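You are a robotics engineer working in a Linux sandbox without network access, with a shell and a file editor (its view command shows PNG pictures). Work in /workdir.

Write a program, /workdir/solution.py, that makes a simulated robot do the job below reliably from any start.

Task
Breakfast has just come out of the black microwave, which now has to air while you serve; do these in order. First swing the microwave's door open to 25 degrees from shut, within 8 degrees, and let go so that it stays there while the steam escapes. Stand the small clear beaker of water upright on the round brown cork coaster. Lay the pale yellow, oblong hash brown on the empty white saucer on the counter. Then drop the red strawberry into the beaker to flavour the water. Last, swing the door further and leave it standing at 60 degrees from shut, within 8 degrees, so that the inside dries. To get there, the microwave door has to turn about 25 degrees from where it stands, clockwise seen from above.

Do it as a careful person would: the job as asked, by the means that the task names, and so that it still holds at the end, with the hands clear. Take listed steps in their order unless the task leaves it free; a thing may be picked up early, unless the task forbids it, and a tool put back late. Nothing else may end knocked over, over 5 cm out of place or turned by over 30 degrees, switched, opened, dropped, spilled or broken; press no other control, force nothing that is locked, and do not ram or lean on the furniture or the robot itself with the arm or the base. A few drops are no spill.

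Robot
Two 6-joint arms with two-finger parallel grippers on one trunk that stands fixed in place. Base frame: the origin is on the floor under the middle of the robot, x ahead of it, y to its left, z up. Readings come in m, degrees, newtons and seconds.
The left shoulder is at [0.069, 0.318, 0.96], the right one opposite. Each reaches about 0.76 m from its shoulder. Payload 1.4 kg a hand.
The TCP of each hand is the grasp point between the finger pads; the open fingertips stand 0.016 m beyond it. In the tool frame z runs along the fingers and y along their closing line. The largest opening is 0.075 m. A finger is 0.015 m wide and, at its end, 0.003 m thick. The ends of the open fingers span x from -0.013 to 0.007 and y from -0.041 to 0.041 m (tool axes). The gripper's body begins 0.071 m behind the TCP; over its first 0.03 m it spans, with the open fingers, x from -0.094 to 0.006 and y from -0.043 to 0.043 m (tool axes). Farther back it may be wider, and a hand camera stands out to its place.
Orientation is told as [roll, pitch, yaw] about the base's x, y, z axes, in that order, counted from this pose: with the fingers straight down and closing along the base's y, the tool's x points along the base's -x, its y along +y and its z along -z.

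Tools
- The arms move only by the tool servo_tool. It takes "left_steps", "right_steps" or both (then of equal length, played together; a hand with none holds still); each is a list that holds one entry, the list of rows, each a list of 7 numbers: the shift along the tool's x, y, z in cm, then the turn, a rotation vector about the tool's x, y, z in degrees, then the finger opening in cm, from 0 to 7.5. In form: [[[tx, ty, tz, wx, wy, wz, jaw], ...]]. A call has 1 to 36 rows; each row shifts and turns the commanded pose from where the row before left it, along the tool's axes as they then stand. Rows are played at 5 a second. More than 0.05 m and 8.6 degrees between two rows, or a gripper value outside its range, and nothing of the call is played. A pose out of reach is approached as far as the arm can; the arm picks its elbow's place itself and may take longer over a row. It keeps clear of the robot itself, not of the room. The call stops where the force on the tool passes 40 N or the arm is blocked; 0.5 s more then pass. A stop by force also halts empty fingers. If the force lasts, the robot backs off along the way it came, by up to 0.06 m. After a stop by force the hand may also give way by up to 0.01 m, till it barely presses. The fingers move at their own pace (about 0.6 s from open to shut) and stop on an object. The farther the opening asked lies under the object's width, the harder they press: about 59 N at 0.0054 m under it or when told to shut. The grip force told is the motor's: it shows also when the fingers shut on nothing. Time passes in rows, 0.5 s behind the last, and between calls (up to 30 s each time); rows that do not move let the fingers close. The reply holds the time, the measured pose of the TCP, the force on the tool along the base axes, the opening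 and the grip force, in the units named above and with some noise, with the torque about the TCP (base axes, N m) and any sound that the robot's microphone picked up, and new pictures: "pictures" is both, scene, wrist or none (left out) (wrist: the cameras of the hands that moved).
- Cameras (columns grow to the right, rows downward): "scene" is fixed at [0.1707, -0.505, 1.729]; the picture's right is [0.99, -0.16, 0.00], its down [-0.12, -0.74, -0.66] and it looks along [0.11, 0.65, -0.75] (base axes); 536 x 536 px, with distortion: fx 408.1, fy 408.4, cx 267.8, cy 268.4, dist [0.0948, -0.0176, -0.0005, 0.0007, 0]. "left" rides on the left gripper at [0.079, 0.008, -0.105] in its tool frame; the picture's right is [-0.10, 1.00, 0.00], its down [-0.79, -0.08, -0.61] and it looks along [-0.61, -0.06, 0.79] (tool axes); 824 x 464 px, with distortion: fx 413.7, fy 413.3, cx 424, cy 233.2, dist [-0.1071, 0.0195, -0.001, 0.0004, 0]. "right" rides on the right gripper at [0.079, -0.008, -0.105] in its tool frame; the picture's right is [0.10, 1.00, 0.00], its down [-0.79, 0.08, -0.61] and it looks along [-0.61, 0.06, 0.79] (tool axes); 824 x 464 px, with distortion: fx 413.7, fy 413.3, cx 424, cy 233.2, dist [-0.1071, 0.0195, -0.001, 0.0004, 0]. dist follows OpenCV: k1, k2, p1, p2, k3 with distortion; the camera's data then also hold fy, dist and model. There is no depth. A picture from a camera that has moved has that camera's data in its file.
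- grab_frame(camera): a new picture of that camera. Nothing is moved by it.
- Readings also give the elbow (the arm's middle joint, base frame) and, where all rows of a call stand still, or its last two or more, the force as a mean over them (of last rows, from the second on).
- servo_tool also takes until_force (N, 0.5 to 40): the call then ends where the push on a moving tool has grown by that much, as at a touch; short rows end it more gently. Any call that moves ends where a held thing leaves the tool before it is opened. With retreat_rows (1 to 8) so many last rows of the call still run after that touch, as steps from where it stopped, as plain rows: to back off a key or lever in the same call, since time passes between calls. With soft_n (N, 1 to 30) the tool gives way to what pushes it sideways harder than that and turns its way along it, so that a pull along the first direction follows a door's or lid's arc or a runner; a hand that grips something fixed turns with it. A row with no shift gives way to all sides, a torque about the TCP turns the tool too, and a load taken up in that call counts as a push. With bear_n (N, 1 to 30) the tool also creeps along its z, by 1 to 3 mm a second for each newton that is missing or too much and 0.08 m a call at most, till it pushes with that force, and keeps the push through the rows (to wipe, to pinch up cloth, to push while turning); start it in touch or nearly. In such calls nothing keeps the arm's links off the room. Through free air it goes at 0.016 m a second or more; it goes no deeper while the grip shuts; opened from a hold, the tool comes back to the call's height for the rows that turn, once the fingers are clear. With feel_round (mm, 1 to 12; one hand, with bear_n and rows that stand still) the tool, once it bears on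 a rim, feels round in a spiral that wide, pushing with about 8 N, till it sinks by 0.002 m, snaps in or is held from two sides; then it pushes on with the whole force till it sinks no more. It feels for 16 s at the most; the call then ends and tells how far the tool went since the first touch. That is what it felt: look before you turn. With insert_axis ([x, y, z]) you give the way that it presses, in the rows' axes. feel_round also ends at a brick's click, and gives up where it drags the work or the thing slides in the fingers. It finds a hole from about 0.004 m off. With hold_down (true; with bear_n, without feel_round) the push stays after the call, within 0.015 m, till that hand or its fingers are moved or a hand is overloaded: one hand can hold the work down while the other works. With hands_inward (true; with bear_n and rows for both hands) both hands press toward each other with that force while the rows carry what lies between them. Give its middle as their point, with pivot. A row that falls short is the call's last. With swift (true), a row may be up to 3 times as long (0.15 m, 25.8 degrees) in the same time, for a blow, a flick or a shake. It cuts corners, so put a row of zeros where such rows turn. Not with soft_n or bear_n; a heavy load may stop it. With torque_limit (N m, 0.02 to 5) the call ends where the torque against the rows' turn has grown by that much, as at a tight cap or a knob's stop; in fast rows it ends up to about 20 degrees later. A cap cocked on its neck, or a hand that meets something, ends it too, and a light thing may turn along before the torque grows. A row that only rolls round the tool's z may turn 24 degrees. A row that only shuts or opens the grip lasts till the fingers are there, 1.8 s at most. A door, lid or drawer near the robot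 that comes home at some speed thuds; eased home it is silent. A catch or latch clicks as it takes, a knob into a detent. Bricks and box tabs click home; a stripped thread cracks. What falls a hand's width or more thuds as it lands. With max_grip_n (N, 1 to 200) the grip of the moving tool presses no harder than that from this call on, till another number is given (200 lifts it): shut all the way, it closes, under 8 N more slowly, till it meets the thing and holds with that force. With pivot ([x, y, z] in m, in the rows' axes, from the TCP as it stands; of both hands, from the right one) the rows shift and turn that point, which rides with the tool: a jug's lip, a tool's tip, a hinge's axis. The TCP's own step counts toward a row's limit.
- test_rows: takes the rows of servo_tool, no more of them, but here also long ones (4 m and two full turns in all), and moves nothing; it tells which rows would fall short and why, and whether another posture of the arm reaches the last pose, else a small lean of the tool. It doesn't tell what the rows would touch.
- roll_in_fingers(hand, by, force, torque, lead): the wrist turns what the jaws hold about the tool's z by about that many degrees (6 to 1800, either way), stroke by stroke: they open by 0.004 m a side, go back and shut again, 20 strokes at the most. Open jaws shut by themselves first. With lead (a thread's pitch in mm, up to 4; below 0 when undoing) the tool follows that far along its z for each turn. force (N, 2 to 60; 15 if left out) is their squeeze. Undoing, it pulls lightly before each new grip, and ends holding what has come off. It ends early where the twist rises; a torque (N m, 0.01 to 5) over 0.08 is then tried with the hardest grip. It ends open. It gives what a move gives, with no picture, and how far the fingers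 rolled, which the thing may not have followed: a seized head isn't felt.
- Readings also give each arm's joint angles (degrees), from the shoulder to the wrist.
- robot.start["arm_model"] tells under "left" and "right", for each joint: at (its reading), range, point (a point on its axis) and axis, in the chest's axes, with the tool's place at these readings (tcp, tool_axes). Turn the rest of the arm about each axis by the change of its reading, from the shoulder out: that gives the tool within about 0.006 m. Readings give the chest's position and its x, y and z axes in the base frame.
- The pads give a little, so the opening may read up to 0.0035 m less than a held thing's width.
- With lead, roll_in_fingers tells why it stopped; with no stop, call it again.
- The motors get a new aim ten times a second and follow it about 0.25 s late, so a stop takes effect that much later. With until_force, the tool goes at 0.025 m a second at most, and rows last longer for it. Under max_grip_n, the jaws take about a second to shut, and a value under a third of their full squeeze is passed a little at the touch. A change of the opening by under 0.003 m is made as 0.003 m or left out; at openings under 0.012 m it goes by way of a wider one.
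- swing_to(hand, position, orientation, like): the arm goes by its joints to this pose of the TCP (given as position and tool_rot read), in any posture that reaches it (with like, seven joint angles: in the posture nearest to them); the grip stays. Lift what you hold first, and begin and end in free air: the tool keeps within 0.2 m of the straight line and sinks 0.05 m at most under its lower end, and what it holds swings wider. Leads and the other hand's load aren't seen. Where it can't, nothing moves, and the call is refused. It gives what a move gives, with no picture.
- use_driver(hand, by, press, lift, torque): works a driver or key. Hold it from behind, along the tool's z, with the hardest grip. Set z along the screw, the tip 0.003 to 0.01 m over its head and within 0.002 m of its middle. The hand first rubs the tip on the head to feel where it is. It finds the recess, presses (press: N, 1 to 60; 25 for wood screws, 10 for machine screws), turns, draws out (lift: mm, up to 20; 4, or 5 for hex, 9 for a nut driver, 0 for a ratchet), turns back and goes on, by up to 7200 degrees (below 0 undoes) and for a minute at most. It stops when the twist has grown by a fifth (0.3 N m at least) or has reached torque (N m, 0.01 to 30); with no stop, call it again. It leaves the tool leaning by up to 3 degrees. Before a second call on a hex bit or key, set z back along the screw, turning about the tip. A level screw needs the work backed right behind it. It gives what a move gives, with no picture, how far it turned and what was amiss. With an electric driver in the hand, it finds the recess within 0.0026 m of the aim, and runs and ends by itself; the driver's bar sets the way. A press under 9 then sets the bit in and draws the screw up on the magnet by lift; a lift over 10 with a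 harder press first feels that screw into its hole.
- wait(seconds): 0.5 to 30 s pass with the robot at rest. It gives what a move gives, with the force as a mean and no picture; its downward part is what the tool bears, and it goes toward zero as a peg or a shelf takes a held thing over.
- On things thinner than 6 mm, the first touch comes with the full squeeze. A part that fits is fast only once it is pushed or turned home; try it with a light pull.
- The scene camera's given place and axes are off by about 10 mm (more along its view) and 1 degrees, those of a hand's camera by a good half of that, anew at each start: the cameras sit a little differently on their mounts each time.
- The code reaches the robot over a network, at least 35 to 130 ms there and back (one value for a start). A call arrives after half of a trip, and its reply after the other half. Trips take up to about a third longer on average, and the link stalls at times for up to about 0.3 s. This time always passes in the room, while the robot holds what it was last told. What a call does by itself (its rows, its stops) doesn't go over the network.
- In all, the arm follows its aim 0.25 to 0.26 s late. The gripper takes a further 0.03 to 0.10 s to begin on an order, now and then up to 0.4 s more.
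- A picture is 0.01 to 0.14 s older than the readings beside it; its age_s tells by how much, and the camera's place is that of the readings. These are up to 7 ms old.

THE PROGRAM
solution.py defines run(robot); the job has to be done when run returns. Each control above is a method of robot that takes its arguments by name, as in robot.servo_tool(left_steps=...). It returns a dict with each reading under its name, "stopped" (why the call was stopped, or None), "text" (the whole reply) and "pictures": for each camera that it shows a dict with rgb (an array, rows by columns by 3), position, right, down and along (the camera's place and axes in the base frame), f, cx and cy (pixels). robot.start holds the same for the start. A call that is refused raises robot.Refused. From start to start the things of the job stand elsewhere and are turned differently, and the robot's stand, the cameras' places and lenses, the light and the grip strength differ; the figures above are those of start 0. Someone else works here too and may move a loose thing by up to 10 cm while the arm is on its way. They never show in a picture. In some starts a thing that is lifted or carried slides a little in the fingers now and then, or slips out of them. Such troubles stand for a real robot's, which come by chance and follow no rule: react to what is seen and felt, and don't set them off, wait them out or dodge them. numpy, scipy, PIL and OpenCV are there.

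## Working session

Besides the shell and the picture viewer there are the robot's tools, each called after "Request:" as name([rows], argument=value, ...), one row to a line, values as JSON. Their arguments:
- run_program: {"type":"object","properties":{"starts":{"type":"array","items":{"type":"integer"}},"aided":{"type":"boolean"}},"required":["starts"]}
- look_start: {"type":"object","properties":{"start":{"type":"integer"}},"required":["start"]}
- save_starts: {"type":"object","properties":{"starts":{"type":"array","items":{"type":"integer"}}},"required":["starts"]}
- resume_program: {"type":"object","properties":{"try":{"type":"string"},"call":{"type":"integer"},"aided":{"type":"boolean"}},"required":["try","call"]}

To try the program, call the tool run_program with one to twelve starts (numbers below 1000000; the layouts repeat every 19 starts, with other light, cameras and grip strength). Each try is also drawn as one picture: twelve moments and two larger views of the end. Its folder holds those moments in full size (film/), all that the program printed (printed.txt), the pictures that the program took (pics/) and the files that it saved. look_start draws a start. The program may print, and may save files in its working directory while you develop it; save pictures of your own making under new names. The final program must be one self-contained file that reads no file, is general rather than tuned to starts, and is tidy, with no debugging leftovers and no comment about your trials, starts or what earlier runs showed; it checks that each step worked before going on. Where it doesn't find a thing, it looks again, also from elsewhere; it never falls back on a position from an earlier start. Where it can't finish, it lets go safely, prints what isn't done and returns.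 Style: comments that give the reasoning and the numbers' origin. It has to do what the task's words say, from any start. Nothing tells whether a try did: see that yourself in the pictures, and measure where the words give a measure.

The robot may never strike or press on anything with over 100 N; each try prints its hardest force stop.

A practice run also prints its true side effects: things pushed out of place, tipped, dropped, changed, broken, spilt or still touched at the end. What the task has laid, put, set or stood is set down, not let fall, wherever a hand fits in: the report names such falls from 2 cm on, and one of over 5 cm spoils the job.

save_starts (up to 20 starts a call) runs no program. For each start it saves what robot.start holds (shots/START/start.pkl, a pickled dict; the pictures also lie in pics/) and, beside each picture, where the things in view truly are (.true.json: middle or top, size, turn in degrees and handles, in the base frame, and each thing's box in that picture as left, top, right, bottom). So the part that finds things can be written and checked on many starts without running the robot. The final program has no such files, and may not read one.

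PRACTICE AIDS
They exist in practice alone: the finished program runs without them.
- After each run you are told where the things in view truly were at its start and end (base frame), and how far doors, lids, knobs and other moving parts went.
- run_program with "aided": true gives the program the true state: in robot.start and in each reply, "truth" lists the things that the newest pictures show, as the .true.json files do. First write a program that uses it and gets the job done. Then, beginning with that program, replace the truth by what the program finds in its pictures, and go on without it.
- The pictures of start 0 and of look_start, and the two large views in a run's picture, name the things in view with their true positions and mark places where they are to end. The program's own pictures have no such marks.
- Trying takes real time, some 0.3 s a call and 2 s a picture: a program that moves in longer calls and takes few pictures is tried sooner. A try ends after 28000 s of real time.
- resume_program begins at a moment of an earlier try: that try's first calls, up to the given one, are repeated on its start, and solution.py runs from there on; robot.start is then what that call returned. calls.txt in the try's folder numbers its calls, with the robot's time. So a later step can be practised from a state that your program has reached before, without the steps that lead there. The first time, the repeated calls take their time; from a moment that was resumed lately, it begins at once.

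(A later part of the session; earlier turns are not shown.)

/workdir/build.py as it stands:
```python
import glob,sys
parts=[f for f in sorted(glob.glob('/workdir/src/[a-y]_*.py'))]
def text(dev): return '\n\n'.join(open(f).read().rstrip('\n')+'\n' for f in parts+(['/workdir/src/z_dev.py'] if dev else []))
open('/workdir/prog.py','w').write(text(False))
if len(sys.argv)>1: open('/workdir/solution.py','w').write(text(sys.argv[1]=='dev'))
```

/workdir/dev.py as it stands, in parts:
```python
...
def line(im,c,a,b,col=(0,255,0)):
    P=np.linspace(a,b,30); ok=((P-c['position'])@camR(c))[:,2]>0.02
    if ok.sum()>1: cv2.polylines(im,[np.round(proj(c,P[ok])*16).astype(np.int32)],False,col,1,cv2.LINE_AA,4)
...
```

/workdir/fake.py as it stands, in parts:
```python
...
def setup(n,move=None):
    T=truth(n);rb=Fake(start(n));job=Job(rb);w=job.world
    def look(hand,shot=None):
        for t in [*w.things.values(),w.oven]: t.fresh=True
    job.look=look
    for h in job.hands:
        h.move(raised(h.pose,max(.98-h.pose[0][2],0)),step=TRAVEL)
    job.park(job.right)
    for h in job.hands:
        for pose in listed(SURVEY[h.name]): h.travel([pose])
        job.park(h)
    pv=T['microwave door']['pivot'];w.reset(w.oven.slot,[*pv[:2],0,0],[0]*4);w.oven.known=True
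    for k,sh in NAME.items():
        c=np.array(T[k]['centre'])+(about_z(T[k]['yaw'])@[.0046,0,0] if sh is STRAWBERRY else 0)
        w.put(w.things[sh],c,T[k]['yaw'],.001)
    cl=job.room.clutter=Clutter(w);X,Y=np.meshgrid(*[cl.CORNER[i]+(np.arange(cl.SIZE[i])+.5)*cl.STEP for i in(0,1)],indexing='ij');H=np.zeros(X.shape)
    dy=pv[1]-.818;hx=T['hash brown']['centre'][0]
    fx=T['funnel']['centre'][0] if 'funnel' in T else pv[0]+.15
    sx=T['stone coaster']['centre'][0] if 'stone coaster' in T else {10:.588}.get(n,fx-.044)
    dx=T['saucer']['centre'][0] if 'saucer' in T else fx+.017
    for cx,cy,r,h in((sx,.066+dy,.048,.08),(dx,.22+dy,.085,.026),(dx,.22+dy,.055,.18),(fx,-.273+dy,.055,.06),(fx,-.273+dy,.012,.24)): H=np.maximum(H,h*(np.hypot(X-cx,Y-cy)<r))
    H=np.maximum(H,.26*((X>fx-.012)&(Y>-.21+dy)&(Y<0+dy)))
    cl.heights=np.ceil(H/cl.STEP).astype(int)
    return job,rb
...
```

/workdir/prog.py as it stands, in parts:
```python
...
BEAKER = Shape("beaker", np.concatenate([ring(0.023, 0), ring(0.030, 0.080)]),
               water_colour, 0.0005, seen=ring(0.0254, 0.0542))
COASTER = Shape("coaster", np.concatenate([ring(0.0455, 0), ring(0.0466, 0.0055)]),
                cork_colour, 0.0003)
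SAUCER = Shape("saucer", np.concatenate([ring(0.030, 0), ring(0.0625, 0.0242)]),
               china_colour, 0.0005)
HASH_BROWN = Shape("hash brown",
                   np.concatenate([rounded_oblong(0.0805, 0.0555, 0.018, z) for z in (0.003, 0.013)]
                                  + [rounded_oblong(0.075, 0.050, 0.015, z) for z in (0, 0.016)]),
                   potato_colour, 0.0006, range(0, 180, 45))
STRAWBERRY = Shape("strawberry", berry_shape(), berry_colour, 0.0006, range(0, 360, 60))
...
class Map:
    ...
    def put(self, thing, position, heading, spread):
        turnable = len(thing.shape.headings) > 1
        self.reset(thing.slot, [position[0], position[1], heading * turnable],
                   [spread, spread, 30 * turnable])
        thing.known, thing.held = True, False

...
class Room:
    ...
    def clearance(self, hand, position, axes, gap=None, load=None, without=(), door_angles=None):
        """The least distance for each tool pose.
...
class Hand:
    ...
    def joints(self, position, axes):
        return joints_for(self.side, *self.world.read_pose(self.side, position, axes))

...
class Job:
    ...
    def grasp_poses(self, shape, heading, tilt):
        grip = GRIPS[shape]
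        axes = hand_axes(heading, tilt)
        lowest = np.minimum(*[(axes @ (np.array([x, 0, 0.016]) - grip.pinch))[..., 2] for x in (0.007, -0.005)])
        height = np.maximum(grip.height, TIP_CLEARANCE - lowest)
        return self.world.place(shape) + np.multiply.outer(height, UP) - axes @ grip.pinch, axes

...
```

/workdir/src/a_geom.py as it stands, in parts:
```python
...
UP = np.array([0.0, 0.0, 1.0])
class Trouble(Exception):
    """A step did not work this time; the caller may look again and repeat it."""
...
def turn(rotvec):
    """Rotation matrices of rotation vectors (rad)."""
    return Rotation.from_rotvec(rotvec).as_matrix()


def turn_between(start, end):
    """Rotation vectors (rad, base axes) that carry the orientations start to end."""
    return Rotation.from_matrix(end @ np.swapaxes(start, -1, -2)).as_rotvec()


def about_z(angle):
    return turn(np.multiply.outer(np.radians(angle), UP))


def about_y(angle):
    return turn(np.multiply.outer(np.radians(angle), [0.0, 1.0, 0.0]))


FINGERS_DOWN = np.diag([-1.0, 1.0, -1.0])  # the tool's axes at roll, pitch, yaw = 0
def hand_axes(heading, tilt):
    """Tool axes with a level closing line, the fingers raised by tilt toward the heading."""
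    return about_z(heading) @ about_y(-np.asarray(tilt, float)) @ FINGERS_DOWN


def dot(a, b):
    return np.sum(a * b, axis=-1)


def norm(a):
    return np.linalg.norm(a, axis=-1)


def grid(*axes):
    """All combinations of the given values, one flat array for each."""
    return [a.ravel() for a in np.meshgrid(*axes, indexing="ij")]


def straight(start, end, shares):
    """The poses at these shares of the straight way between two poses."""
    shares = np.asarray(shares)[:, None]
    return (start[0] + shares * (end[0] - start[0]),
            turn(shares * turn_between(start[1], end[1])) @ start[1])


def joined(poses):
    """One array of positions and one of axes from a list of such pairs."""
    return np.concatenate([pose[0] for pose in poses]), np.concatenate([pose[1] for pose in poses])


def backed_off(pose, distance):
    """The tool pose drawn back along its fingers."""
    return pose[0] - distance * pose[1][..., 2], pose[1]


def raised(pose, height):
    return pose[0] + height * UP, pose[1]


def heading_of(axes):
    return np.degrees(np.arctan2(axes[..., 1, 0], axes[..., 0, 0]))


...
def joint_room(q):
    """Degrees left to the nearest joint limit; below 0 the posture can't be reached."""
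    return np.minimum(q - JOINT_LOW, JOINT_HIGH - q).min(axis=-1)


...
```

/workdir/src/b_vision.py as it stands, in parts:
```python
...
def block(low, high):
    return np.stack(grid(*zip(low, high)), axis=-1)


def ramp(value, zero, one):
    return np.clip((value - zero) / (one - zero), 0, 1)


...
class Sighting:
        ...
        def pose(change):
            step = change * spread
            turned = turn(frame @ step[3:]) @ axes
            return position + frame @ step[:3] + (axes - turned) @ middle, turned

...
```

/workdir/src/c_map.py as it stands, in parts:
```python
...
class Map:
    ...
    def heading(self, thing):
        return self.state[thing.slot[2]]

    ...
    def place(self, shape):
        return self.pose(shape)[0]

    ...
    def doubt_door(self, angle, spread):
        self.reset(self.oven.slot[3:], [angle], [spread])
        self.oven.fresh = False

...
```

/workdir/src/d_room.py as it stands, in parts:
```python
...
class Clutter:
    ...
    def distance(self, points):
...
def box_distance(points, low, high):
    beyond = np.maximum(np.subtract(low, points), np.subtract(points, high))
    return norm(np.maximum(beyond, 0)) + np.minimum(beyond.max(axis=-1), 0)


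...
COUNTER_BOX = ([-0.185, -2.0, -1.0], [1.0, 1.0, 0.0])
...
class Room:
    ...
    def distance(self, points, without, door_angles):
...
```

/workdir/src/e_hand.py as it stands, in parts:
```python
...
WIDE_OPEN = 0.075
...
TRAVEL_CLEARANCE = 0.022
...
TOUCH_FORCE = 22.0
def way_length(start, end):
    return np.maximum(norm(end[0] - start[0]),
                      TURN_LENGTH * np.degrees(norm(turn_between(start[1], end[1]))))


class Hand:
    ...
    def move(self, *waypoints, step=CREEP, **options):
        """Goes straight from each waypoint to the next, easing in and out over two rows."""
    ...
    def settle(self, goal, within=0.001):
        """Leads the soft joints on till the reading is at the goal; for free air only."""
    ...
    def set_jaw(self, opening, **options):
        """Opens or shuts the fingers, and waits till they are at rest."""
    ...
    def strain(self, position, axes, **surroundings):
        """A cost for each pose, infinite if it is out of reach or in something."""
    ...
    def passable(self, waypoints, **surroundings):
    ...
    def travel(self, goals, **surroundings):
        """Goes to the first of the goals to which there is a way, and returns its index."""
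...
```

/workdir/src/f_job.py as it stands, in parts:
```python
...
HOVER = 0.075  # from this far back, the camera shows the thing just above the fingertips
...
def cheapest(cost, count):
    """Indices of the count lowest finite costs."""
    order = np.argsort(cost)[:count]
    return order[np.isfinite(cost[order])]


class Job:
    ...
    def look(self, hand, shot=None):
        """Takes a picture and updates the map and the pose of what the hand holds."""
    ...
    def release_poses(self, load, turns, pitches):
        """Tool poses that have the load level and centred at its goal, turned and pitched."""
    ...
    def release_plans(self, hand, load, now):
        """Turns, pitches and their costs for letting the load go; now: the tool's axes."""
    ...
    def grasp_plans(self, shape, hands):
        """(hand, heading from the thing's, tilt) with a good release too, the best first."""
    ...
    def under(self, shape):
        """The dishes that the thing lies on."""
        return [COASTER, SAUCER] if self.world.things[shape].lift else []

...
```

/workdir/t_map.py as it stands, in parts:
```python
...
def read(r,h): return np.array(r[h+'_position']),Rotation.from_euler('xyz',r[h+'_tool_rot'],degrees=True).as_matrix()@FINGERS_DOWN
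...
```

```bash
cd /workdir && cat > ed.py <<'EOF'
class Ed:
    def __init__(s,f): s.p='/workdir/src/'+f;s.s=open(s.p).read()
    def __call__(s,a,b):
        assert s.s.count(a)==1,(s.s.count(a),a)
        s.s=s.s.replace(a,b);open(s.p,'w').write(s.s);return s
    def between(s,a,b,new):
        i=s.s.index(a);j=s.s.index(b,i) if b else len(s.s);s.s=s.s[:i]+new+s.s[j:];open(s.p,'w').write(s.s);return s
EOF
python - <<'EOF'
from ed import Ed
e=Ed('f_job.py')
e.between('PARKING = {','ATTEMPTS','''PARKING = {"left": ((0.24, 0.31, 1.04, 0, 18), (0.24, 0.25, 1.05, -15, 18)),
           "right": ((0.24, -0.26, 1.04, 10, 18), (0.24, -0.21, 1.05, 20, 18))}
''')
e('max(0.98 - hand.pose[0][2], 0)','max(0.97 - hand.pose[0][2], 0)')
e=Ed('d_room.py')
e('''        if self.clutter:
            parts.append(self.clutter.distance(points))
''','''        # Before the survey, anything as tall as the beaker may stand anywhere on the counter.
        parts.append(self.clutter.distance(points) if self.clutter else
                     box_distance(local, COUNTER_BOX[0], [1.0, 1.0, BEAKER.height]))
''')
EOF
sed -i 's/max(.98-h/max(.97-h/' fake.py; python build.py && python fake.py 0 1 2 3
```

```text
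Traceback (most recent call last):
  File "/workdir/fake.py", line 45, in <module>
    t0=time.time();job,rb=setup(n);out=[]
                          ~~~~~^^^
  File "/workdir/fake.py", line 28, in setup
    for pose in listed(SURVEY[h.name]): h.travel([pose])
                                        ~~~~~~~~^^^^^^^^
  File "/workdir/prog.py", line 1245, in travel
    raise Trouble(f"there is no free way for the {self.name} arm")
prog.Trouble: there is no free way for the right arm
```

```bash
cd /workdir && python - <<'EOF'
from ed import Ed
e=Ed('f_job.py')
e.between('SURVEY = {','PARKING = ','''SURVEY = {"left": ((0.25, 0.36, 1.05, 15, 30), (0.25, 0.32, 1.04, 0, 16),
                   (0.28, 0.20, 1.05, -10, 14), (0.28, 0.05, 1.05, -30, 16)),
          "right": ((0.28, -0.15, 1.05, 20, 14), (0.28, 0.0, 1.05, 30, 20), (0.28, -0.02, 1.04, 0, 22))}
''')
EOF
python build.py && (python fake.py 0 1 2 3 4 5 6 7 8 9 > /tmp/a.txt 2>&1 & python fake.py 10 11 12 13 14 15 16 17 18 > /tmp/b.txt 2>&1; wait; cat /tmp/a.txt /tmp/b.txt | cut -c1-330)
```

```text
0 +++++ 4s 78c 582r [l h10 t65 j38 c18>l h-15 t65 j12 c18][r h12 t30 j50 c54>r h12 t30 j32 c57][l h3 t0 j18 c6>l h-87 t0 j32 c20][r h39 t40 j61 c19>r h39 t40 j52 c90][l h35 t75 j17 c10>l h15 t75 j2 c7]
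Trying again: no hand can take the hash brown
Trying again: no hand can take the hash brown
Trying again: no hand can take the hash brown
Trying again: no hand can take the hash brown
Trying again: no hand can take the hash brown
1 ++-++ 9s 77c 566r [l h10 t65 j38 c18>l h-15 t65 j12 c18][r h12 t30 j51 c54>r h12 t30 j31 c49][l h-25 t40 j44 c-2>l h-25 t40 j56 c97][l h35 t75 j23 c10>l h15 t75 j2 c7]
Trying again: no hand can take the hash brown
Trying again: no hand can take the hash brown
Trying again: no hand can take the hash brown
Trying again: no hand can take the hash brown
Trying again: no hand can take the hash brown
2 ++-++ 4s 81c 621r [l h10 t65 j38 c18>l h-15 t65 j12 c18][r h0 t30 j51 c54>r h0 t30 j26 c47][r h92 t40 j40 c17>r h92 t40 j40 c93][l h35 t75 j17 c10>l h15 t75 j2 c7]
Trying again: there is no free way for the left arm
3 ++-++ 10s 72c 566r [l h10 t65 j38 c18>l h-15 t65 j12 c18][r h36 t30 j55 c54>r h36 t30 j22 c58][l h99 t10 j12 c16>[r h12 t30 j51 c19>r h42 t30 j15 c45]l h-15 t18 j8 c34][l h35 t75 j17 c5>l h15 t75 j2 c7]
Trying again: no hand can take the hash brown
Trying again: no hand can take the hash brown
Trying again: no hand can take the hash brown
Trying again: no hand can take the hash brown
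Trying again: no hand can take the hash brown
4 ++-++ 4s 79c 587r [l h0 t65 j40 c22>l h-10 t65 j13 c17][r h36 t30 j56 c48>r h36 t30 j24 c36][r h57 t40 j58 c19>r h57 t40 j43 c49][l h35 t75 j22 c10>l h15 t75 j3 c7]
5 +++++ 5s 75c 555r [l h-0 t65 j40 c22>l h-10 t65 j13 c17][r h0 t30 j54 c54>r h0 t30 j27 c21][l h88 t0 j18 c6>l h138 t0 j0 c10][l h-45 t40 j31 c8>l h-45 t40 j48 c106][l h35 t75 j22 c10>l h15 t75 j3 c7]
Trying again: no hand can take the hash brown
Trying again: no hand can take the hash brown
Trying again: no hand can take the hash brown
Trying again: no hand can take the hash brown
Trying again: no hand can take the hash brown
6 ++-++ 6s 82c 677r [l h10 t65 j38 c18>l h-15 t65 j12 c18][r h0 t30 j51 c51>r h0 t30 j32 c58][l h-72 t40 j28 c9>l h-72 t40 j48 c79][l h35 t75 j17 c10>l h15 t75 j2 c7]
Trying again: there is no free way for the left arm
7 ++-++ 15s 72c 561r [l h10 t65 j38 c18>l h-15 t65 j12 c18][r h60 t30 j46 c54>r h60 t30 j23 c58][l h85 t10 j20 c7>[r h34 t40 j41 c19>r h54 t40 j38 c27]l h-15 t18 j8 c34][l h35 t75 j17 c4>l h15 t75 j2 c6]
Trying again: no hand can take the hash brown
Trying again: no hand can take the hash brown
Trying again: no hand can take the hash brown
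Trying again: no hand can take the hash brown
Trying again: no hand can take the hash brown
8 ++-++ 9s 79c 613r [l h10 t65 j38 c18>l h-15 t65 j12 c18][r h12 t30 j45 c38>r h12 t30 j34 c50][l h24 t20 j30 c19>l h14 t20 j28 c92][l h35 t75 j23 c10>l h15 t75 j2 c7]
Trying again: no hand can take the hash brown
Trying again: no hand can take the hash brown
Trying again: no hand can take the hash brown
Trying again: no hand can take the hash brown
Trying again: no hand can take the hash brown
9 ++-++ 12s 82c 674r [l h10 t65 j38 c18>l h-15 t65 j12 c18][r h36 t30 j58 c35>r h36 t30 j48 c36][l h-14 t10 j22 c19>l h-34 t10 j19 c81][l h35 t75 j17 c10>l h15 t75 j2 c7]
10 +++++ 7s 76c 579r [l h10 t65 j38 c18>l h-15 t65 j12 c18][r h36 t30 j59 c51>r h36 t30 j21 c44][l h-84 t48 j32 c2>l h-4 t48 j26 c19][l h-26 t10 j29 c19>l h-26 t10 j24 c94][l h35 t75 j17 c10>l h15 t75 j2 c7]
11 +++++ 4s 77c 558r [l h0 t55 j41 c23>l h-10 t55 j21 c17][r h12 t30 j56 c54>r h12 t30 j25 c58][l h-49 t30 j54 c19>l h11 t30 j35 c13][r h29 t40 j50 c19>r h29 t40 j47 c102][l h25 t75 j24 c10>l h20 t75 j2 c5]
Trying again: no hand can take the hash brown
Trying again: no hand can take the hash brown
Trying again: no hand can take the hash brown
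Trying again: no hand can take the hash brown
Trying again: no hand can take the hash brown
12 ++-++ 5s 83c 642r [l h-0 t55 j44 c23>l h-10 t55 j22 c17][r h36 t30 j42 c39>r h36 t30 j49 c58][r h-4 t10 j34 c19>r h16 t25 j25 c98][l h25 t75 j12 c4>l h20 t75 j1 c5]
Trying again: no hand can take the hash brown
Trying again: no hand can take the hash brown
Trying again: no hand can take the hash brown
Trying again: no hand can take the hash brown
Trying again: no hand can take the hash brown
13 ++-++ 7s 83c 653r [l h10 t65 j38 c18>l h-15 t65 j12 c18][r h0 t30 j48 c54>r h0 t30 j44 c58][l h-26 t20 j49 c19>l h-26 t20 j29 c105][l h35 t75 j17 c10>l h15 t75 j2 c7]
Trying again: no hand can take the hash brown
Trying again: no hand can take the hash brown
Trying again: no hand can take the hash brown
Trying again: no hand can take the hash brown
Trying again: no hand can take the hash brown
14 ++-++ 4s 81c 618r [l h10 t65 j38 c18>l h-15 t65 j12 c18][r h0 t30 j47 c54>r h0 t30 j27 c58][r h108 t30 j25 c19>r h88 t30 j28 c94][l h35 t75 j17 c10>l h15 t75 j2 c7]
Trying again: there is no free way for the left arm
15 ++-++ 15s 72c 567r [l h10 t65 j38 c18>l h-15 t65 j12 c18][r h60 t30 j49 c54>r h60 t30 j23 c40][l h-101 t10 j22 c5>[r h-6 t20 j44 c19>r h24 t35 j18 c28]l h0 t18 j9 c29][l h35 t75 j17 c4>l h15 t75 j2 c6]
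16 +++++ 4s 75c 545r [l h0 t55 j44 c23>l h-10 t55 j22 c17][r h12 t30 j54 c47>r h12 t30 j35 c29][l h-8 t30 j48 c15>l h32 t30 j38 c16][l h-98 t0 j24 c20>l h-88 t15 j24 c104][l h25 t75 j12 c4>l h20 t75 j1 c5]
Trying again: no hand can take the hash brown
Trying again: no hand can take the hash brown
Trying again: no hand can take the hash brown
Trying again: no hand can take the hash brown
Trying again: no hand can take the hash brown
17 ++-++ 5s 77c 572r [l h0 t65 j40 c22>l h-10 t65 j13 c17][r h12 t30 j54 c54>r h12 t30 j27 c42][l h-1 t20 j37 c19>l h-1 t20 j33 c82][l h35 t75 j22 c10>l h15 t75 j3 c7]
Trying again: no hand can take the hash brown
Trying again: no hand can take the hash brown
Trying again: no hand can take the hash brown
Trying again: no hand can take the hash brown
Trying again: no hand can take the hash brown
18 ++-++ 5s 77c 573r [l h-0 t65 j40 c22>l h-10 t65 j13 c17][r h36 t30 j56 c47>r h36 t30 j26 c58][l h-11 t10 j33 c19>l h-11 t10 j22 c76][l h35 t75 j22 c10>l h15 t75 j3 c7]
```

```bash
cd /workdir && cat > dbg.py <<'EOF'
from fake import *
for n in map(int,sys.argv[1:]):
    job,rb=setup(n);w=job.world;w.doubt_door(25,0);w.put(w.things[BEAKER],w.place(COASTER),0,.001);w.things[BEAKER].lift=.0055
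    print(n,w.place(HASH_BROWN),w.heading(w.things[HASH_BROWN]),'saucer',w.place(SAUCER),'coaster',w.place(COASTER))
    for h in job.hands:
      for tr in (0,180):
        tilts=np.array([-30,-20,-10,0,10,20,30,40,50.]);ps=job.grasp_poses(HASH_BROWN,w.heading(w.things[HASH_BROWN])+tr+0*tilts,tilts)
        o=''
        for p in (ps,backed_off(ps,.075)):
            q=h.joints(*p);o+=' | '+' '.join('%3.0f/%3.0f'%(a,b*1000) for a,b in zip(np.maximum(joint_room(q),-9),job.room.clearance(h,*p,gap=.068,without=[HASH_BROWN])))
        print(h.name[0],tr,o)
EOF
python dbg.py 14 2 9 13 6 1
```

```text
14 [0.481 0.18  0.85 ] -90.0 saucer [0.374 0.292 0.85 ] coaster [0.367 0.107 0.85 ]
l 0  |  -3/-22   6/-18  14/-12  20/ -5  24/  4  27/-13  30/-27  32/-31  26/-31 |  -9/  6  -9/ 21  -6/ 23   3/ 20   8/ -9  12/-31  14/-31  14/-31  11/-65
l 180  |  27/-22  23/ -1  20/-16  16/-18  11/ -6   7/  6   1/  2  -7/ -3  -9/-15 |  16/-65  15/-23  12/ 17   8/ 20   1/ 14  -8/ 12  -9/ 16  -9/ 10  -9/ -4
r 0  |  -9/-22  -9/-18  -9/-12  -9/ -5  -9/  4  -9/-13  -9/-27  -9/-31  -9/-41 |  -9/  6  -9/ 21  -9/ 36  -9/ 25  -9/ -9  -9/-31  -9/-31  -9/-31  -9/-38
r 180  |  -9/-21  -9/ -5  -9/  6  -9/  8  -9/ 12  -9/  6  -9/  2  -9/ -3   8/-15 |  -9/-38  -9/-18  -9/ 17  -9/ 23  -9/ 24  -9/ 31  -9/ 25  -9/ 10  25/ -4
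2 [0.494 0.18  0.85 ] -90.0 saucer [0.389 0.25  0.85 ] coaster [0.379 0.105 0.85 ]
l 0  |  -8/-15   3/-15  11/-12  17/ -4  22/  4  25/-13  28/-27  30/-36  26/-39 |  -9/  7  -9/ 22  -9/ 15  -1/ 10   5/ -9   9/-39  11/-44  12/-44   9/-65
l 180  |  27/-22  23/  0  20/-17  16/-17  12/ -7   7/  9   1/  4  -9/ -7  -9/-34 |  14/-65  13/-23  10/ 17   5/ 10  -2/  4  -9/  3  -9/ 16  -9/ 11  -9/ -2
r 0  |  -9/-15  -9/-15  -9/-12  -9/ -4  -9/  4  -9/-13  -9/-27  -9/-36  -9/-41 |  -9/  7  -9/ 22  -9/ 37  -9/ 25  -9/ -9  -9/-39  -9/-44  -9/-44  -9/-51
r 180  |  -9/-24  -9/ -8  -9/  7  -9/  9  -9/ 11  -9/  9  -9/  4  -9/ -7  -9/-34 |  -9/-51  -9/-18  -9/ 17  -9/ 25  -9/ 25  -9/ 33  -9/ 26  -9/ 11  17/ -2
9 [0.547 0.18  0.85 ] -90.0 saucer [0.402 0.267 0.85 ] coaster [0.377 0.081 0.85 ]
l 0  |  -9/-24  -9/-24  -9/-14  -9/ -6   7/-11  12/-23  16/-28  18/-40  19/-39 |  -9/  3  -9/ 16  -9/ 19  -9/  1  -9/-10  -9/-39  -6/-64  -3/-84  -4/-87
l 180  |  19/-22  17/-25  14/-42   9/-34   2/-29  -9/ -8  -9/-31  -9/-24  -9/-24 |   1/-64  -2/-23  -8/-14  -9/-13  -9/ -8  -9/ -4  -9/  9  -9/  2  -9/ -8
r 0  |  -9/-24  -9/-24  -9/-14  -9/ -6  -9/ -6  -9/-13  -9/-27  -9/-36  -9/-40 |  -9/  3  -9/ 16  -9/ 19  -9/  1  -9/-10  -9/-39  -9/-64  -9/-84  -9/-87
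r 180  |  -9/-17  -9/-14  -9/-13  -9/-13  -9/-13  -9/ -8  -9/-31  -9/-24  -9/-24 |  -9/-55  -9/-18  -9/-14  -9/-13  -9/ -8  -9/ -4  -9/  9  -9/  2  -9/ -8
13 [0.541 0.18  0.85 ] -90.0 saucer [0.395 0.274 0.85 ] coaster [0.357 0.    0.85 ]
l 0  |  -9/-17  -9/-17  -9/-12   2/ -5   9/  4  14/-13  18/-27  20/-36  21/-39 |  -9/  6  -9/ 22  -9/ 21  -9/  5  -9/ -9  -9/-39  -2/-64  -0/-84  -2/-87
l 180  |  21/-22  19/ -1  16/-16  11/-19   4/ -7  -6/  8  -9/  4  -9/  7  -9/ -4 |   3/-64   1/-23  -4/  6  -9/ -4  -9/ -3  -9/  6  -9/ 25  -9/ 10  -9/ -4
r 0  |  -9/-17  -9/-17  -9/-12  -9/ -5  -9/  4  -9/-13  -9/-27  -9/-36  -9/-39 |  -9/  6  -9/ 22  -9/ 38  -9/ 25  -9/ -9  -9/-39  -9/-64  -9/-84  -9/-87
r 180  |  -9/-17  -9/  4  -9/  6  -9/  8  -9/ 12  -9/  8  -9/  4  -9/  7  -9/ -4 |  -9/-55  -9/-18  -9/ 17  -9/ 23  -9/ 24  -9/ 31  -9/ 27  -9/ 10  -9/ -4
6 [0.534 0.091 0.85 ] 81.0 saucer [0.399 0.257 0.85 ] coaster [0.419 0.064 0.85 ]
l 0  |  16/-23  13/-10   9/ -5   2/ -7  -9/ -8  -9/ -7  -9/ -6  -9/ -6  -9/ -5 |  -5/-10  -9/ 15  -9/ 10  -9/  5  -9/ 10  -9/ 13  -9/ 14  -9/ 17  -9/ 23
l 180  |  -9/ -5  -9/ -6  -9/ -7  -9/ -9  -9/ -6   3/ -6  11/ -6  15/ -4  17/-13 |  -9/ 14  -9/ 13  -9/ 11  -9/ 10  -9/  8  -9/  2  -9/  8  -9/  7  -9/-11
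r 0  |  -9/-26  -9/ -5  -9/ -5  -9/ -7  -9/ -8  -9/ -7  -9/ -6  -9/ -6  27/ -5 |  -9/  2  -9/ 16  -9/ 12  -9/ 11  -9/ 11  -9/ 13  -9/ 14   9/ 17  37/ 23
r 180  |  -9/ -5  -9/ -6  -9/ -7  -9/ -9  -9/ -6  -9/ -6  -9/ -6  -9/-18  -9/-38 |  -9/ 14  -9/ 13  -9/ 11  -9/ 10  -9/ 13  -9/ 16  -9/ 22  -9/  7  -9/-12
1 [0.49  0.234 0.85 ] -94.0 saucer [0.372 0.245 0.85 ] coaster [0.405 0.101 0.85 ]
l 0  |  11/ -0  16/  3  19/ -5  22/-29  22/-48  22/-49  21/-50  18/-51  12/-61 |  -9/  6  -3/ 29   2/  8   5/-29   6/-49   6/-51   3/-53  -1/-85  -8/-118
l 180  |  21/-83  23/-55  23/-24  23/ -6  21/-12  18/-10  13/  2   7/  8  -2/ -4 |   4/-120   6/-84   7/-39   7/ -6   4/  9  -0/ 10  -7/ 17  -9/ 28  -9/ 14
r 0  |  -9/ -0  -9/  3  -9/ -5  -9/-29  -9/-48  -9/-49  -9/-50  -9/-51  -9/-51 |  -9/  6  -9/ 29  -9/  8  -9/-29  -9/-49  -9/-51  -9/-53  -9/-56  -9/-58
r 180  |  -9/-56  -9/-46  -9/-21  -9/ -6  -9/  9  -9/  9  -9/  9  -9/  8  -9/ -4 |  -9/-70  -9/-60  -9/-34  -9/ -6  -9/ 24  -9/ 30  -9/ 31  -9/ 28  -3/ 14
```

```bash
cd /workdir && python - <<'EOF'
from ed import Ed
e=Ed('a_geom.py')
e.between('def hand_axes','def dot(','''def hand_axes(heading, tilt, lean=0):
    """Tool axes with the fingers raised by tilt toward the heading; lean tips the closing line."""
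    leaning = turn(np.multiply.outer(np.radians(lean), [1.0, 0.0, 0.0]))
    return about_z(heading) @ leaning @ about_y(-np.asarray(tilt, float)) @ FINGERS_DOWN


''')
e=Ed('e_hand.py')
e.between('    def passable(','    def travel(','''    def squeeze(self, waypoints):
        """By how much (m) the way falls short of the room wanted: at worst, and summed up."""
        legs = [straight(start, end, np.linspace(0, 1, 2 + int(way_length(start, end) / 0.008)))
                for start, end in zip(waypoints, waypoints[1:])]
        position, axes = joined(legs)
        joints = self.joints(position, axes)
        room = joint_room(joints)
        # A degree beyond a joint's limit, or of a sudden swing of a joint, counts as 0.01 m.
        overreach = 0.01 * (np.maximum(min(room[0], 0) - 0.3 - room, 0)
                            + np.maximum(abs(np.gradient(joints, axis=0)).max(axis=1) - 12, 0))
        clearance = self.room.clearance(self, position, axes)
        # Close to an end, the way need not be much freer than that end itself.
        gone = np.append(0, np.cumsum(way_length((position[:-1], axes[:-1]), (position[1:], axes[1:]))))
        wanted = np.minimum(clearance[0] + 0.1 * gone, clearance[-1] + 0.1 * (gone[-1] - gone))
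        wanted = np.minimum(wanted - 0.003, TRAVEL_CLEARANCE)
        short = np.maximum(wanted - clearance, 0) + overreach
        # Half of the room wanted is the least that will do.
        return (short - np.maximum(wanted, 0.004) / 2).max(), short.sum()

    def route(self, goal):
        """The waypoints of a free way to the goal, the simplest first; None if there is none."""
        start = self.pose
        options = [[]]
        for rise in (0, 0.015, 0.03, 0.05, 0.08, 0.12):
            top = max(start[0][2], goal[0][2]) + rise
            up, over = raised(start, top - start[0][2]), raised(goal, top - goal[0][2])
            options += [[up], [over], [up, over]]
        if not self.load:
            options += [[backed_off(start, back), backed_off(goal, on)]
                        for back in (0, 0.05, 0.1) for on in (0, 0.05, 0.1)]
        tried = []
        for vias in options:
            tried.append((*self.squeeze([start, *vias, goal]), vias))
            if tried[-1][1] == 0:
                return [via for via in vias if min(way_length(via, start), way_length(via, goal)) > 0.001] + [goal]
        # Otherwise three waypoints are moved about at random, and what frees the way is kept.
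        # Water may only be turned about the vertical.
        tipping = 0 if self.load and self.load[0] is BEAKER else 0.6
        lowest = min(start[0][2], goal[0][2])
        vias = list(zip(*straight(start, goal, [0.2, 0.5, 0.8])))
        best = (*self.squeeze([start, *vias, goal]), vias)
        for _ in range(700):
            size = self.random.choice([0.005, 0.015, 0.04])
            shift = self.random.normal(0, size, 3)
            turned = turn(self.random.normal(0, size * 6, 3) * [tipping, tipping, 1])
            chosen = self.random.random(3) < 0.5
            vias = [(np.maximum(via[0] + shift, [-1, -1, lowest]), turned @ via[1]) if moved else via
                    for via, moved in zip(best[2], chosen)]
            best = min(best, (*self.squeeze([start, *vias, goal]), vias), key=lambda way: way[1])
            if best[1] == 0:
                break
        worst, _, vias = min(tried + [best], key=lambda way: way[0])
        return vias + [goal] if worst <= 0 else None

''')
e('def travel(self, goals, **surroundings):','def travel(self, goals):')
e('self.route(goal, **surroundings)','self.route(goal)')
e=Ed('f_job.py')
e.between('class Grip:','# Poses (x, y, z, heading','''@dataclass
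class Grip:
    """How a thing is taken and where it goes."""
    pinch: tuple  # the point of the tool that comes to lie over the thing's origin,
    height: float  # this high, or as much higher as keeps the fingertips off the counter
    width: float  # the opening on the thing
    opening: float  # the opening on the way to it
    force: float
    hover: float  # from this far back the fingertips pass over it
    onto: Shape  # what it is put on or in
    rest: float  # the height of its foot over the counter when it is let go
    above: float  # how much higher it arrives, to clear the rim of its goal
    # The holds to choose from, the best of each first: the hand's heading from the thing's,
    # a skew added to that, tilt, lean, and a shift along the thing.
    turns: tuple
    skews: tuple
    tilts: tuple
    leans: tuple = (0,)
    shifts: tuple = (0,)


TIP_CLEARANCE = 0.003  # of the fingertips over the counter: twice the error left after looking
GRIPS = {
    # Held well above its centre of mass, the beaker hangs upright by itself.
    BEAKER: Grip(pinch=(0, 0, 0), height=0.056, width=0.059, opening=WIDE_OPEN, force=15, hover=0.075,
                 onto=COASTER, rest=COASTER.height, above=0.016,
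                 turns=tuple(range(0, 360, 12)), skews=(0,), tilts=(30, 20, 10, 40, 48)),
    # Soft food keeps a dent from 7 N on. Both are taken across, where they are widest.
    HASH_BROWN: Grip(pinch=(0, 0, 0.010), height=0.008, width=0.054, opening=0.068, force=4.5, hover=0.036,
                     onto=SAUCER, rest=0.007, above=0.03,
                     turns=(0, 180), skews=(0, 8, -8, 16, -16),
                     tilts=(10, 0, 5, 15, 20, 25, 30, 38, 46, -5, -10, -20),
                     leans=(0, 6, -6), shifts=(0, 0.01, -0.01)),
    STRAWBERRY: Grip(pinch=(-0.002, 0, 0.006), height=0.0155, width=0.032, opening=0.055, force=4.0,
                     hover=0.045, onto=BEAKER, rest=COASTER.height + BEAKER.height + 0.001, above=0.014,
                     turns=(0, 180), skews=(0, 12, -12, 24, -24, 36, -36),
                     tilts=(10, 0, 20, 30, 40, 48, -10), leans=(0, 10, -10, 18, -18)),
}

''')
e.between('    def grasp_poses(','    def release_poses(','''    def grasp_poses(self, shape, turns, skews, tilts, leans, shifts):
        grip = GRIPS[shape]
        place, turned = self.world.pose(shape)
        axes = hand_axes(heading_of(turned) + turns + skews, tilts, leans)
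        tips = block([-0.005, -grip.opening / 2, 0.016], [0.007, grip.opening / 2, 0.016]) - grip.pinch
        height = np.maximum(grip.height, TIP_CLEARANCE - (axes[..., 2, :] @ tips.T).min(axis=-1))
        return (place + np.multiply.outer(shifts, turned[:, 0]) + np.multiply.outer(height, UP)
                - axes @ grip.pinch), axes

    def load_after(self, shape, plan, pose):
        """How the thing lies in fingers that shut at the pose: centred and square to them."""
        turns, _, tilts, _, _ = plan
        position = (self.world.place(shape) - pose[0]) @ pose[1] * [1, 0, 1]
        return shape, position, hand_axes(turns, tilts).T

''')
e.between('    def grasp_plans(','    def under(','''    def grasp_plans(self, shape):
        """Pairs of a hand and a hold that allows a good release too, the best first."""
        grip, plans = GRIPS[shape], []
        holds = np.array(grid(grip.turns, grip.skews, grip.tilts, grip.leans, grip.shifts))
        _, skews, tilts, leans, shifts = holds
        poses = self.grasp_poses(shape, *holds)
        around = dict(gap=grip.opening, without=[shape, *self.under(shape)])
        for hand in self.hands:
            # The farthest skew, lean and shift each cost about as much as 0.015 less clearance.
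            cost = ((tilts - grip.tilts[0]) / 30) ** 2 + 4 * ramp(-hand.side * self.world.place(shape)[1], 0, 0.4)
            for values, weight in ((skews, 2.5), (leans, 1.5), (shifts, 1.0)):
                cost += weight * (values / max(abs(values).max(), 1e-9)) ** 2
            for weight, pose in ((1, poses), (0.3, raised(poses, 0.02)), (0.3, backed_off(poses, grip.hover))):
                live = np.isfinite(cost)
                cost[live] += weight * hand.strain(pose[0][live], pose[1][live], **around)
            for index in cheapest(cost, 30):
                pose = poses[0][index], poses[1][index]
                load = self.load_after(shape, holds[:, index], pose)
                total = cost[index] + self.release_plans(hand, load, pose[1])[2].min()
                if np.isfinite(total):
                    plans.append((total, hand, holds[:, index]))
        return [plan[1:] for plan in sorted(plans, key=lambda plan: plan[0])]

''')
e('self.grasp_plans(shape, self.hands)','self.grasp_plans(shape)')
e('[plan[1:] for plan in plans if plan[0] is hand][:6]','[hold for taker, hold in plans if taker is hand][:6]')
e.between('        def grasp(plan):','        thing.held = True','''        plan = plans[hand.travel([backed_off(self.grasp_poses(shape, *plan), grip.hover) for plan in plans])]
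        hand.set_jaw(grip.opening)
        grasp = self.grasp_poses(shape, *plan)
        try:
            for back, allowed in ((grip.hover / 2, 0.012), (0, 0.005), (0, 0.004)):
                self.look(hand)
                if not thing.fresh:
                    raise Trouble(f"the {shape.name} is not in front of the hand")
                planned, grasp = grasp, self.grasp_poses(shape, *plan)
                if norm(grasp[0] - planned[0]) > allowed or norm(turn_between(grasp[1], planned[1])) > 0.2:
                    raise Trouble(f"the {shape.name} has been moved")
                goal = backed_off(grasp, back)
                if way_length(hand.pose, goal) > 0.008:
                    hand.move(goal, until_force=TOUCH_FORCE)
                hand.settle(goal, within=0.001 if back else 0.0015)
            load = self.load_after(shape, plan, hand.pose)
            hand.set_jaw(0, max_grip_n=grip.force)
            if not grip.width - 0.009 < hand.gap < grip.width + 0.012:
                raise Trouble(f"the fingers did not close on the {shape.name}")
        except Trouble:
            hand.set_jaw(grip.opening)
            depth = (planned[0] - hand.pose[0]) @ hand.pose[1][:, 2]
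            hand.move(backed_off(hand.pose, max(grip.hover - depth, 0)))
            hand.set_jaw(WIDE_OPEN)
            raise
        hand.load = load
''')
e('        grasp = self.grasp_poses(shape, *plan)\n        try:','        planned = grasp = self.grasp_poses(shape, *plan)\n        try:')
e('hand.move(backed_off((tcp, tool), HOVER))','hand.move(backed_off((tcp, tool), max(grip.hover, 0.05)))')
e('backed_off(poses, 0.06)):\n            cost += 0.3','backed_off(poses, max(grip.hover, 0.05))):\n            cost += 0.3')
e('0.15, 0.03])','0.15, 0.01 if shape is BEAKER else 0.15])')
e=Ed('a_geom.py')
e('import cv2\n','from dataclasses import dataclass\n\nimport cv2\n')
EOF
sed -i "s/(dx,.22+dy,.055,.18)/(dx,.22+dy,.055,.125),(dx+.01,.205+dy,.025,.19)/" fake.py
python build.py && (python fake.py 0 1 2 3 4 5 6 7 8 9 > /tmp/a.txt 2>&1 & python fake.py 10 11 12 13 14 15 16 17 18 > /tmp/b.txt 2>&1; wait; cat /tmp/a.txt /tmp/b.txt | uniq | sed 's/\[[^]]*\]//; s/\[[^]]*\]$//' | cut -c1-330)
```

```text
0 +++++ 8s 78c 591r [r h12 t30 j50 c54>r h12 t30 j32 c57][l h11 t0 j19 c14>l h-89 t0 j32 c21][r h39 t40 j61 c19>r h39 t40 j52 c90]
1 +++++ 6s 78c 577r [r h12 t30 j51 c54>r h12 t30 j31 c49][l h78 t15 j22 c11>l h68 t15 j36 c24][r h101 t35 j40 c18>r h81 t30 j23 c75]
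2 +++++ 7s 78c 566r [r h12 t30 j55 c54>r h12 t30 j35 c48][l h82 t15 j15 c16>l h52 t15 j39 c24][r h122 t22 j22 c15>r h102 t35 j24 c84]
3 +++++ 10s 77c 592r [r h36 t30 j55 c54>r h36 t30 j22 c58][l h91 t10 j20 c18>l h131 t10 j1 c2][l h12 t30 j51 c19>l h12 t30 j40 c105]
4 +++++ 7s 78c 576r [r h36 t30 j56 c48>r h36 t30 j24 c36][l h90 t5 j19 c13>l h90 t5 j29 c24][r h72 t31 j50 c18>r h52 t30 j16 c53]
5 +++++ 8s 76c 570r [r h12 t30 j52 c54>r h12 t30 j35 c23][l h88 t10 j20 c18>l h118 t10 j24 c14][l h-15 t21 j42 c16>l h-15 t10 j20 c87]
6 +++++ 9s 78c 602r [r h0 t30 j51 c51>r h0 t30 j32 c58][l h89 t20 j15 c11>l h119 t20 j7 c13][r h99 t31 j25 c18>r h89 t30 j21 c59]
7 +++++ 10s 75c 580r [r h60 t30 j46 c54>r h60 t30 j23 c58][l h-95 t5 j13 c18>l h-95 t5 j28 c24][l h34 t30 j33 c19>l h34 t30 j30 c98]
8 +++++ 7s 75c 537r [r h12 t30 j45 c38>r h12 t30 j34 c50][l h82 t20 j15 c14>l h52 t20 j43 c24][l h24 t10 j26 c19>l h14 t10 j20 c92]
9 +++++ 9s 76c 621r [r h36 t30 j58 c35>r h36 t30 j48 c36][l h-106 t8 j19 c-2>l h-86 t5 j31 c27][l h-17 t10 j22 c19>l h-27 t10 j19 c80]
10 +++++ 8s 75c 571r [r h36 t30 j59 c51>r h36 t30 j21 c44][l h-76 t38 j48 c13>l h4 t38 j34 c20][l h-26 t10 j29 c19>l h-26 t10 j24 c94]
11 +++++ 6s 78c 569r [r h12 t30 j56 c54>r h12 t30 j25 c58][l h-49 t30 j54 c19>l h11 t30 j33 c23][r h29 t40 j50 c19>r h29 t40 j47 c102]
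12 +++++ 9s 76c 564r [r h36 t30 j42 c39>r h36 t30 j49 c58][l h90 t10 j12 c12>l h90 t10 j22 c22][l h-4 t10 j26 c19>l h-14 t10 j20 c59]
13 +++++ 8s 77c 566r [r h0 t30 j48 c54>r h0 t30 j44 c58][l h90 t16 j11 c16>l h90 t15 j21 c24][l h-26 t20 j49 c18>l h-26 t20 j29 c105]
14 +++++ 9s 75c 562r [r h12 t30 j46 c54>r h12 t30 j35 c58][l h82 t20 j14 c16>l h62 t20 j41 c24][l h-81 t10 j20 c19>l h-71 t10 j20 c98]
15 +++++ 11s 75c 590r [r h60 t30 j49 c54>r h60 t30 j23 c40][l h79 t10 j25 c15>l h119 t10 j17 c11][l h-6 t10 j24 c19>l h-6 t10 j23 c89]
16 +++++ 7s 75c 544r [r h12 t30 j54 c47>r h12 t30 j35 c29][l h-8 t25 j51 c18>l h32 t25 j40 c18][l h-98 t0 j24 c21>l h-88 t15 j24 c104]
17 +++++ 7s 75c 552r [r h12 t30 j54 c54>r h12 t30 j27 c42][l h90 t10 j18 c12>l h60 t10 j37 c24][l h-7 t20 j39 c18>l h-7 t20 j34 c82]
18 +++++ 7s 75c 557r [r h36 t30 j56 c47>r h36 t30 j26 c58][l h82 t25 j18 c16>l h22 t25 j48 c16][l h-11 t10 j33 c19>l h-11 t10 j22 c76]
```

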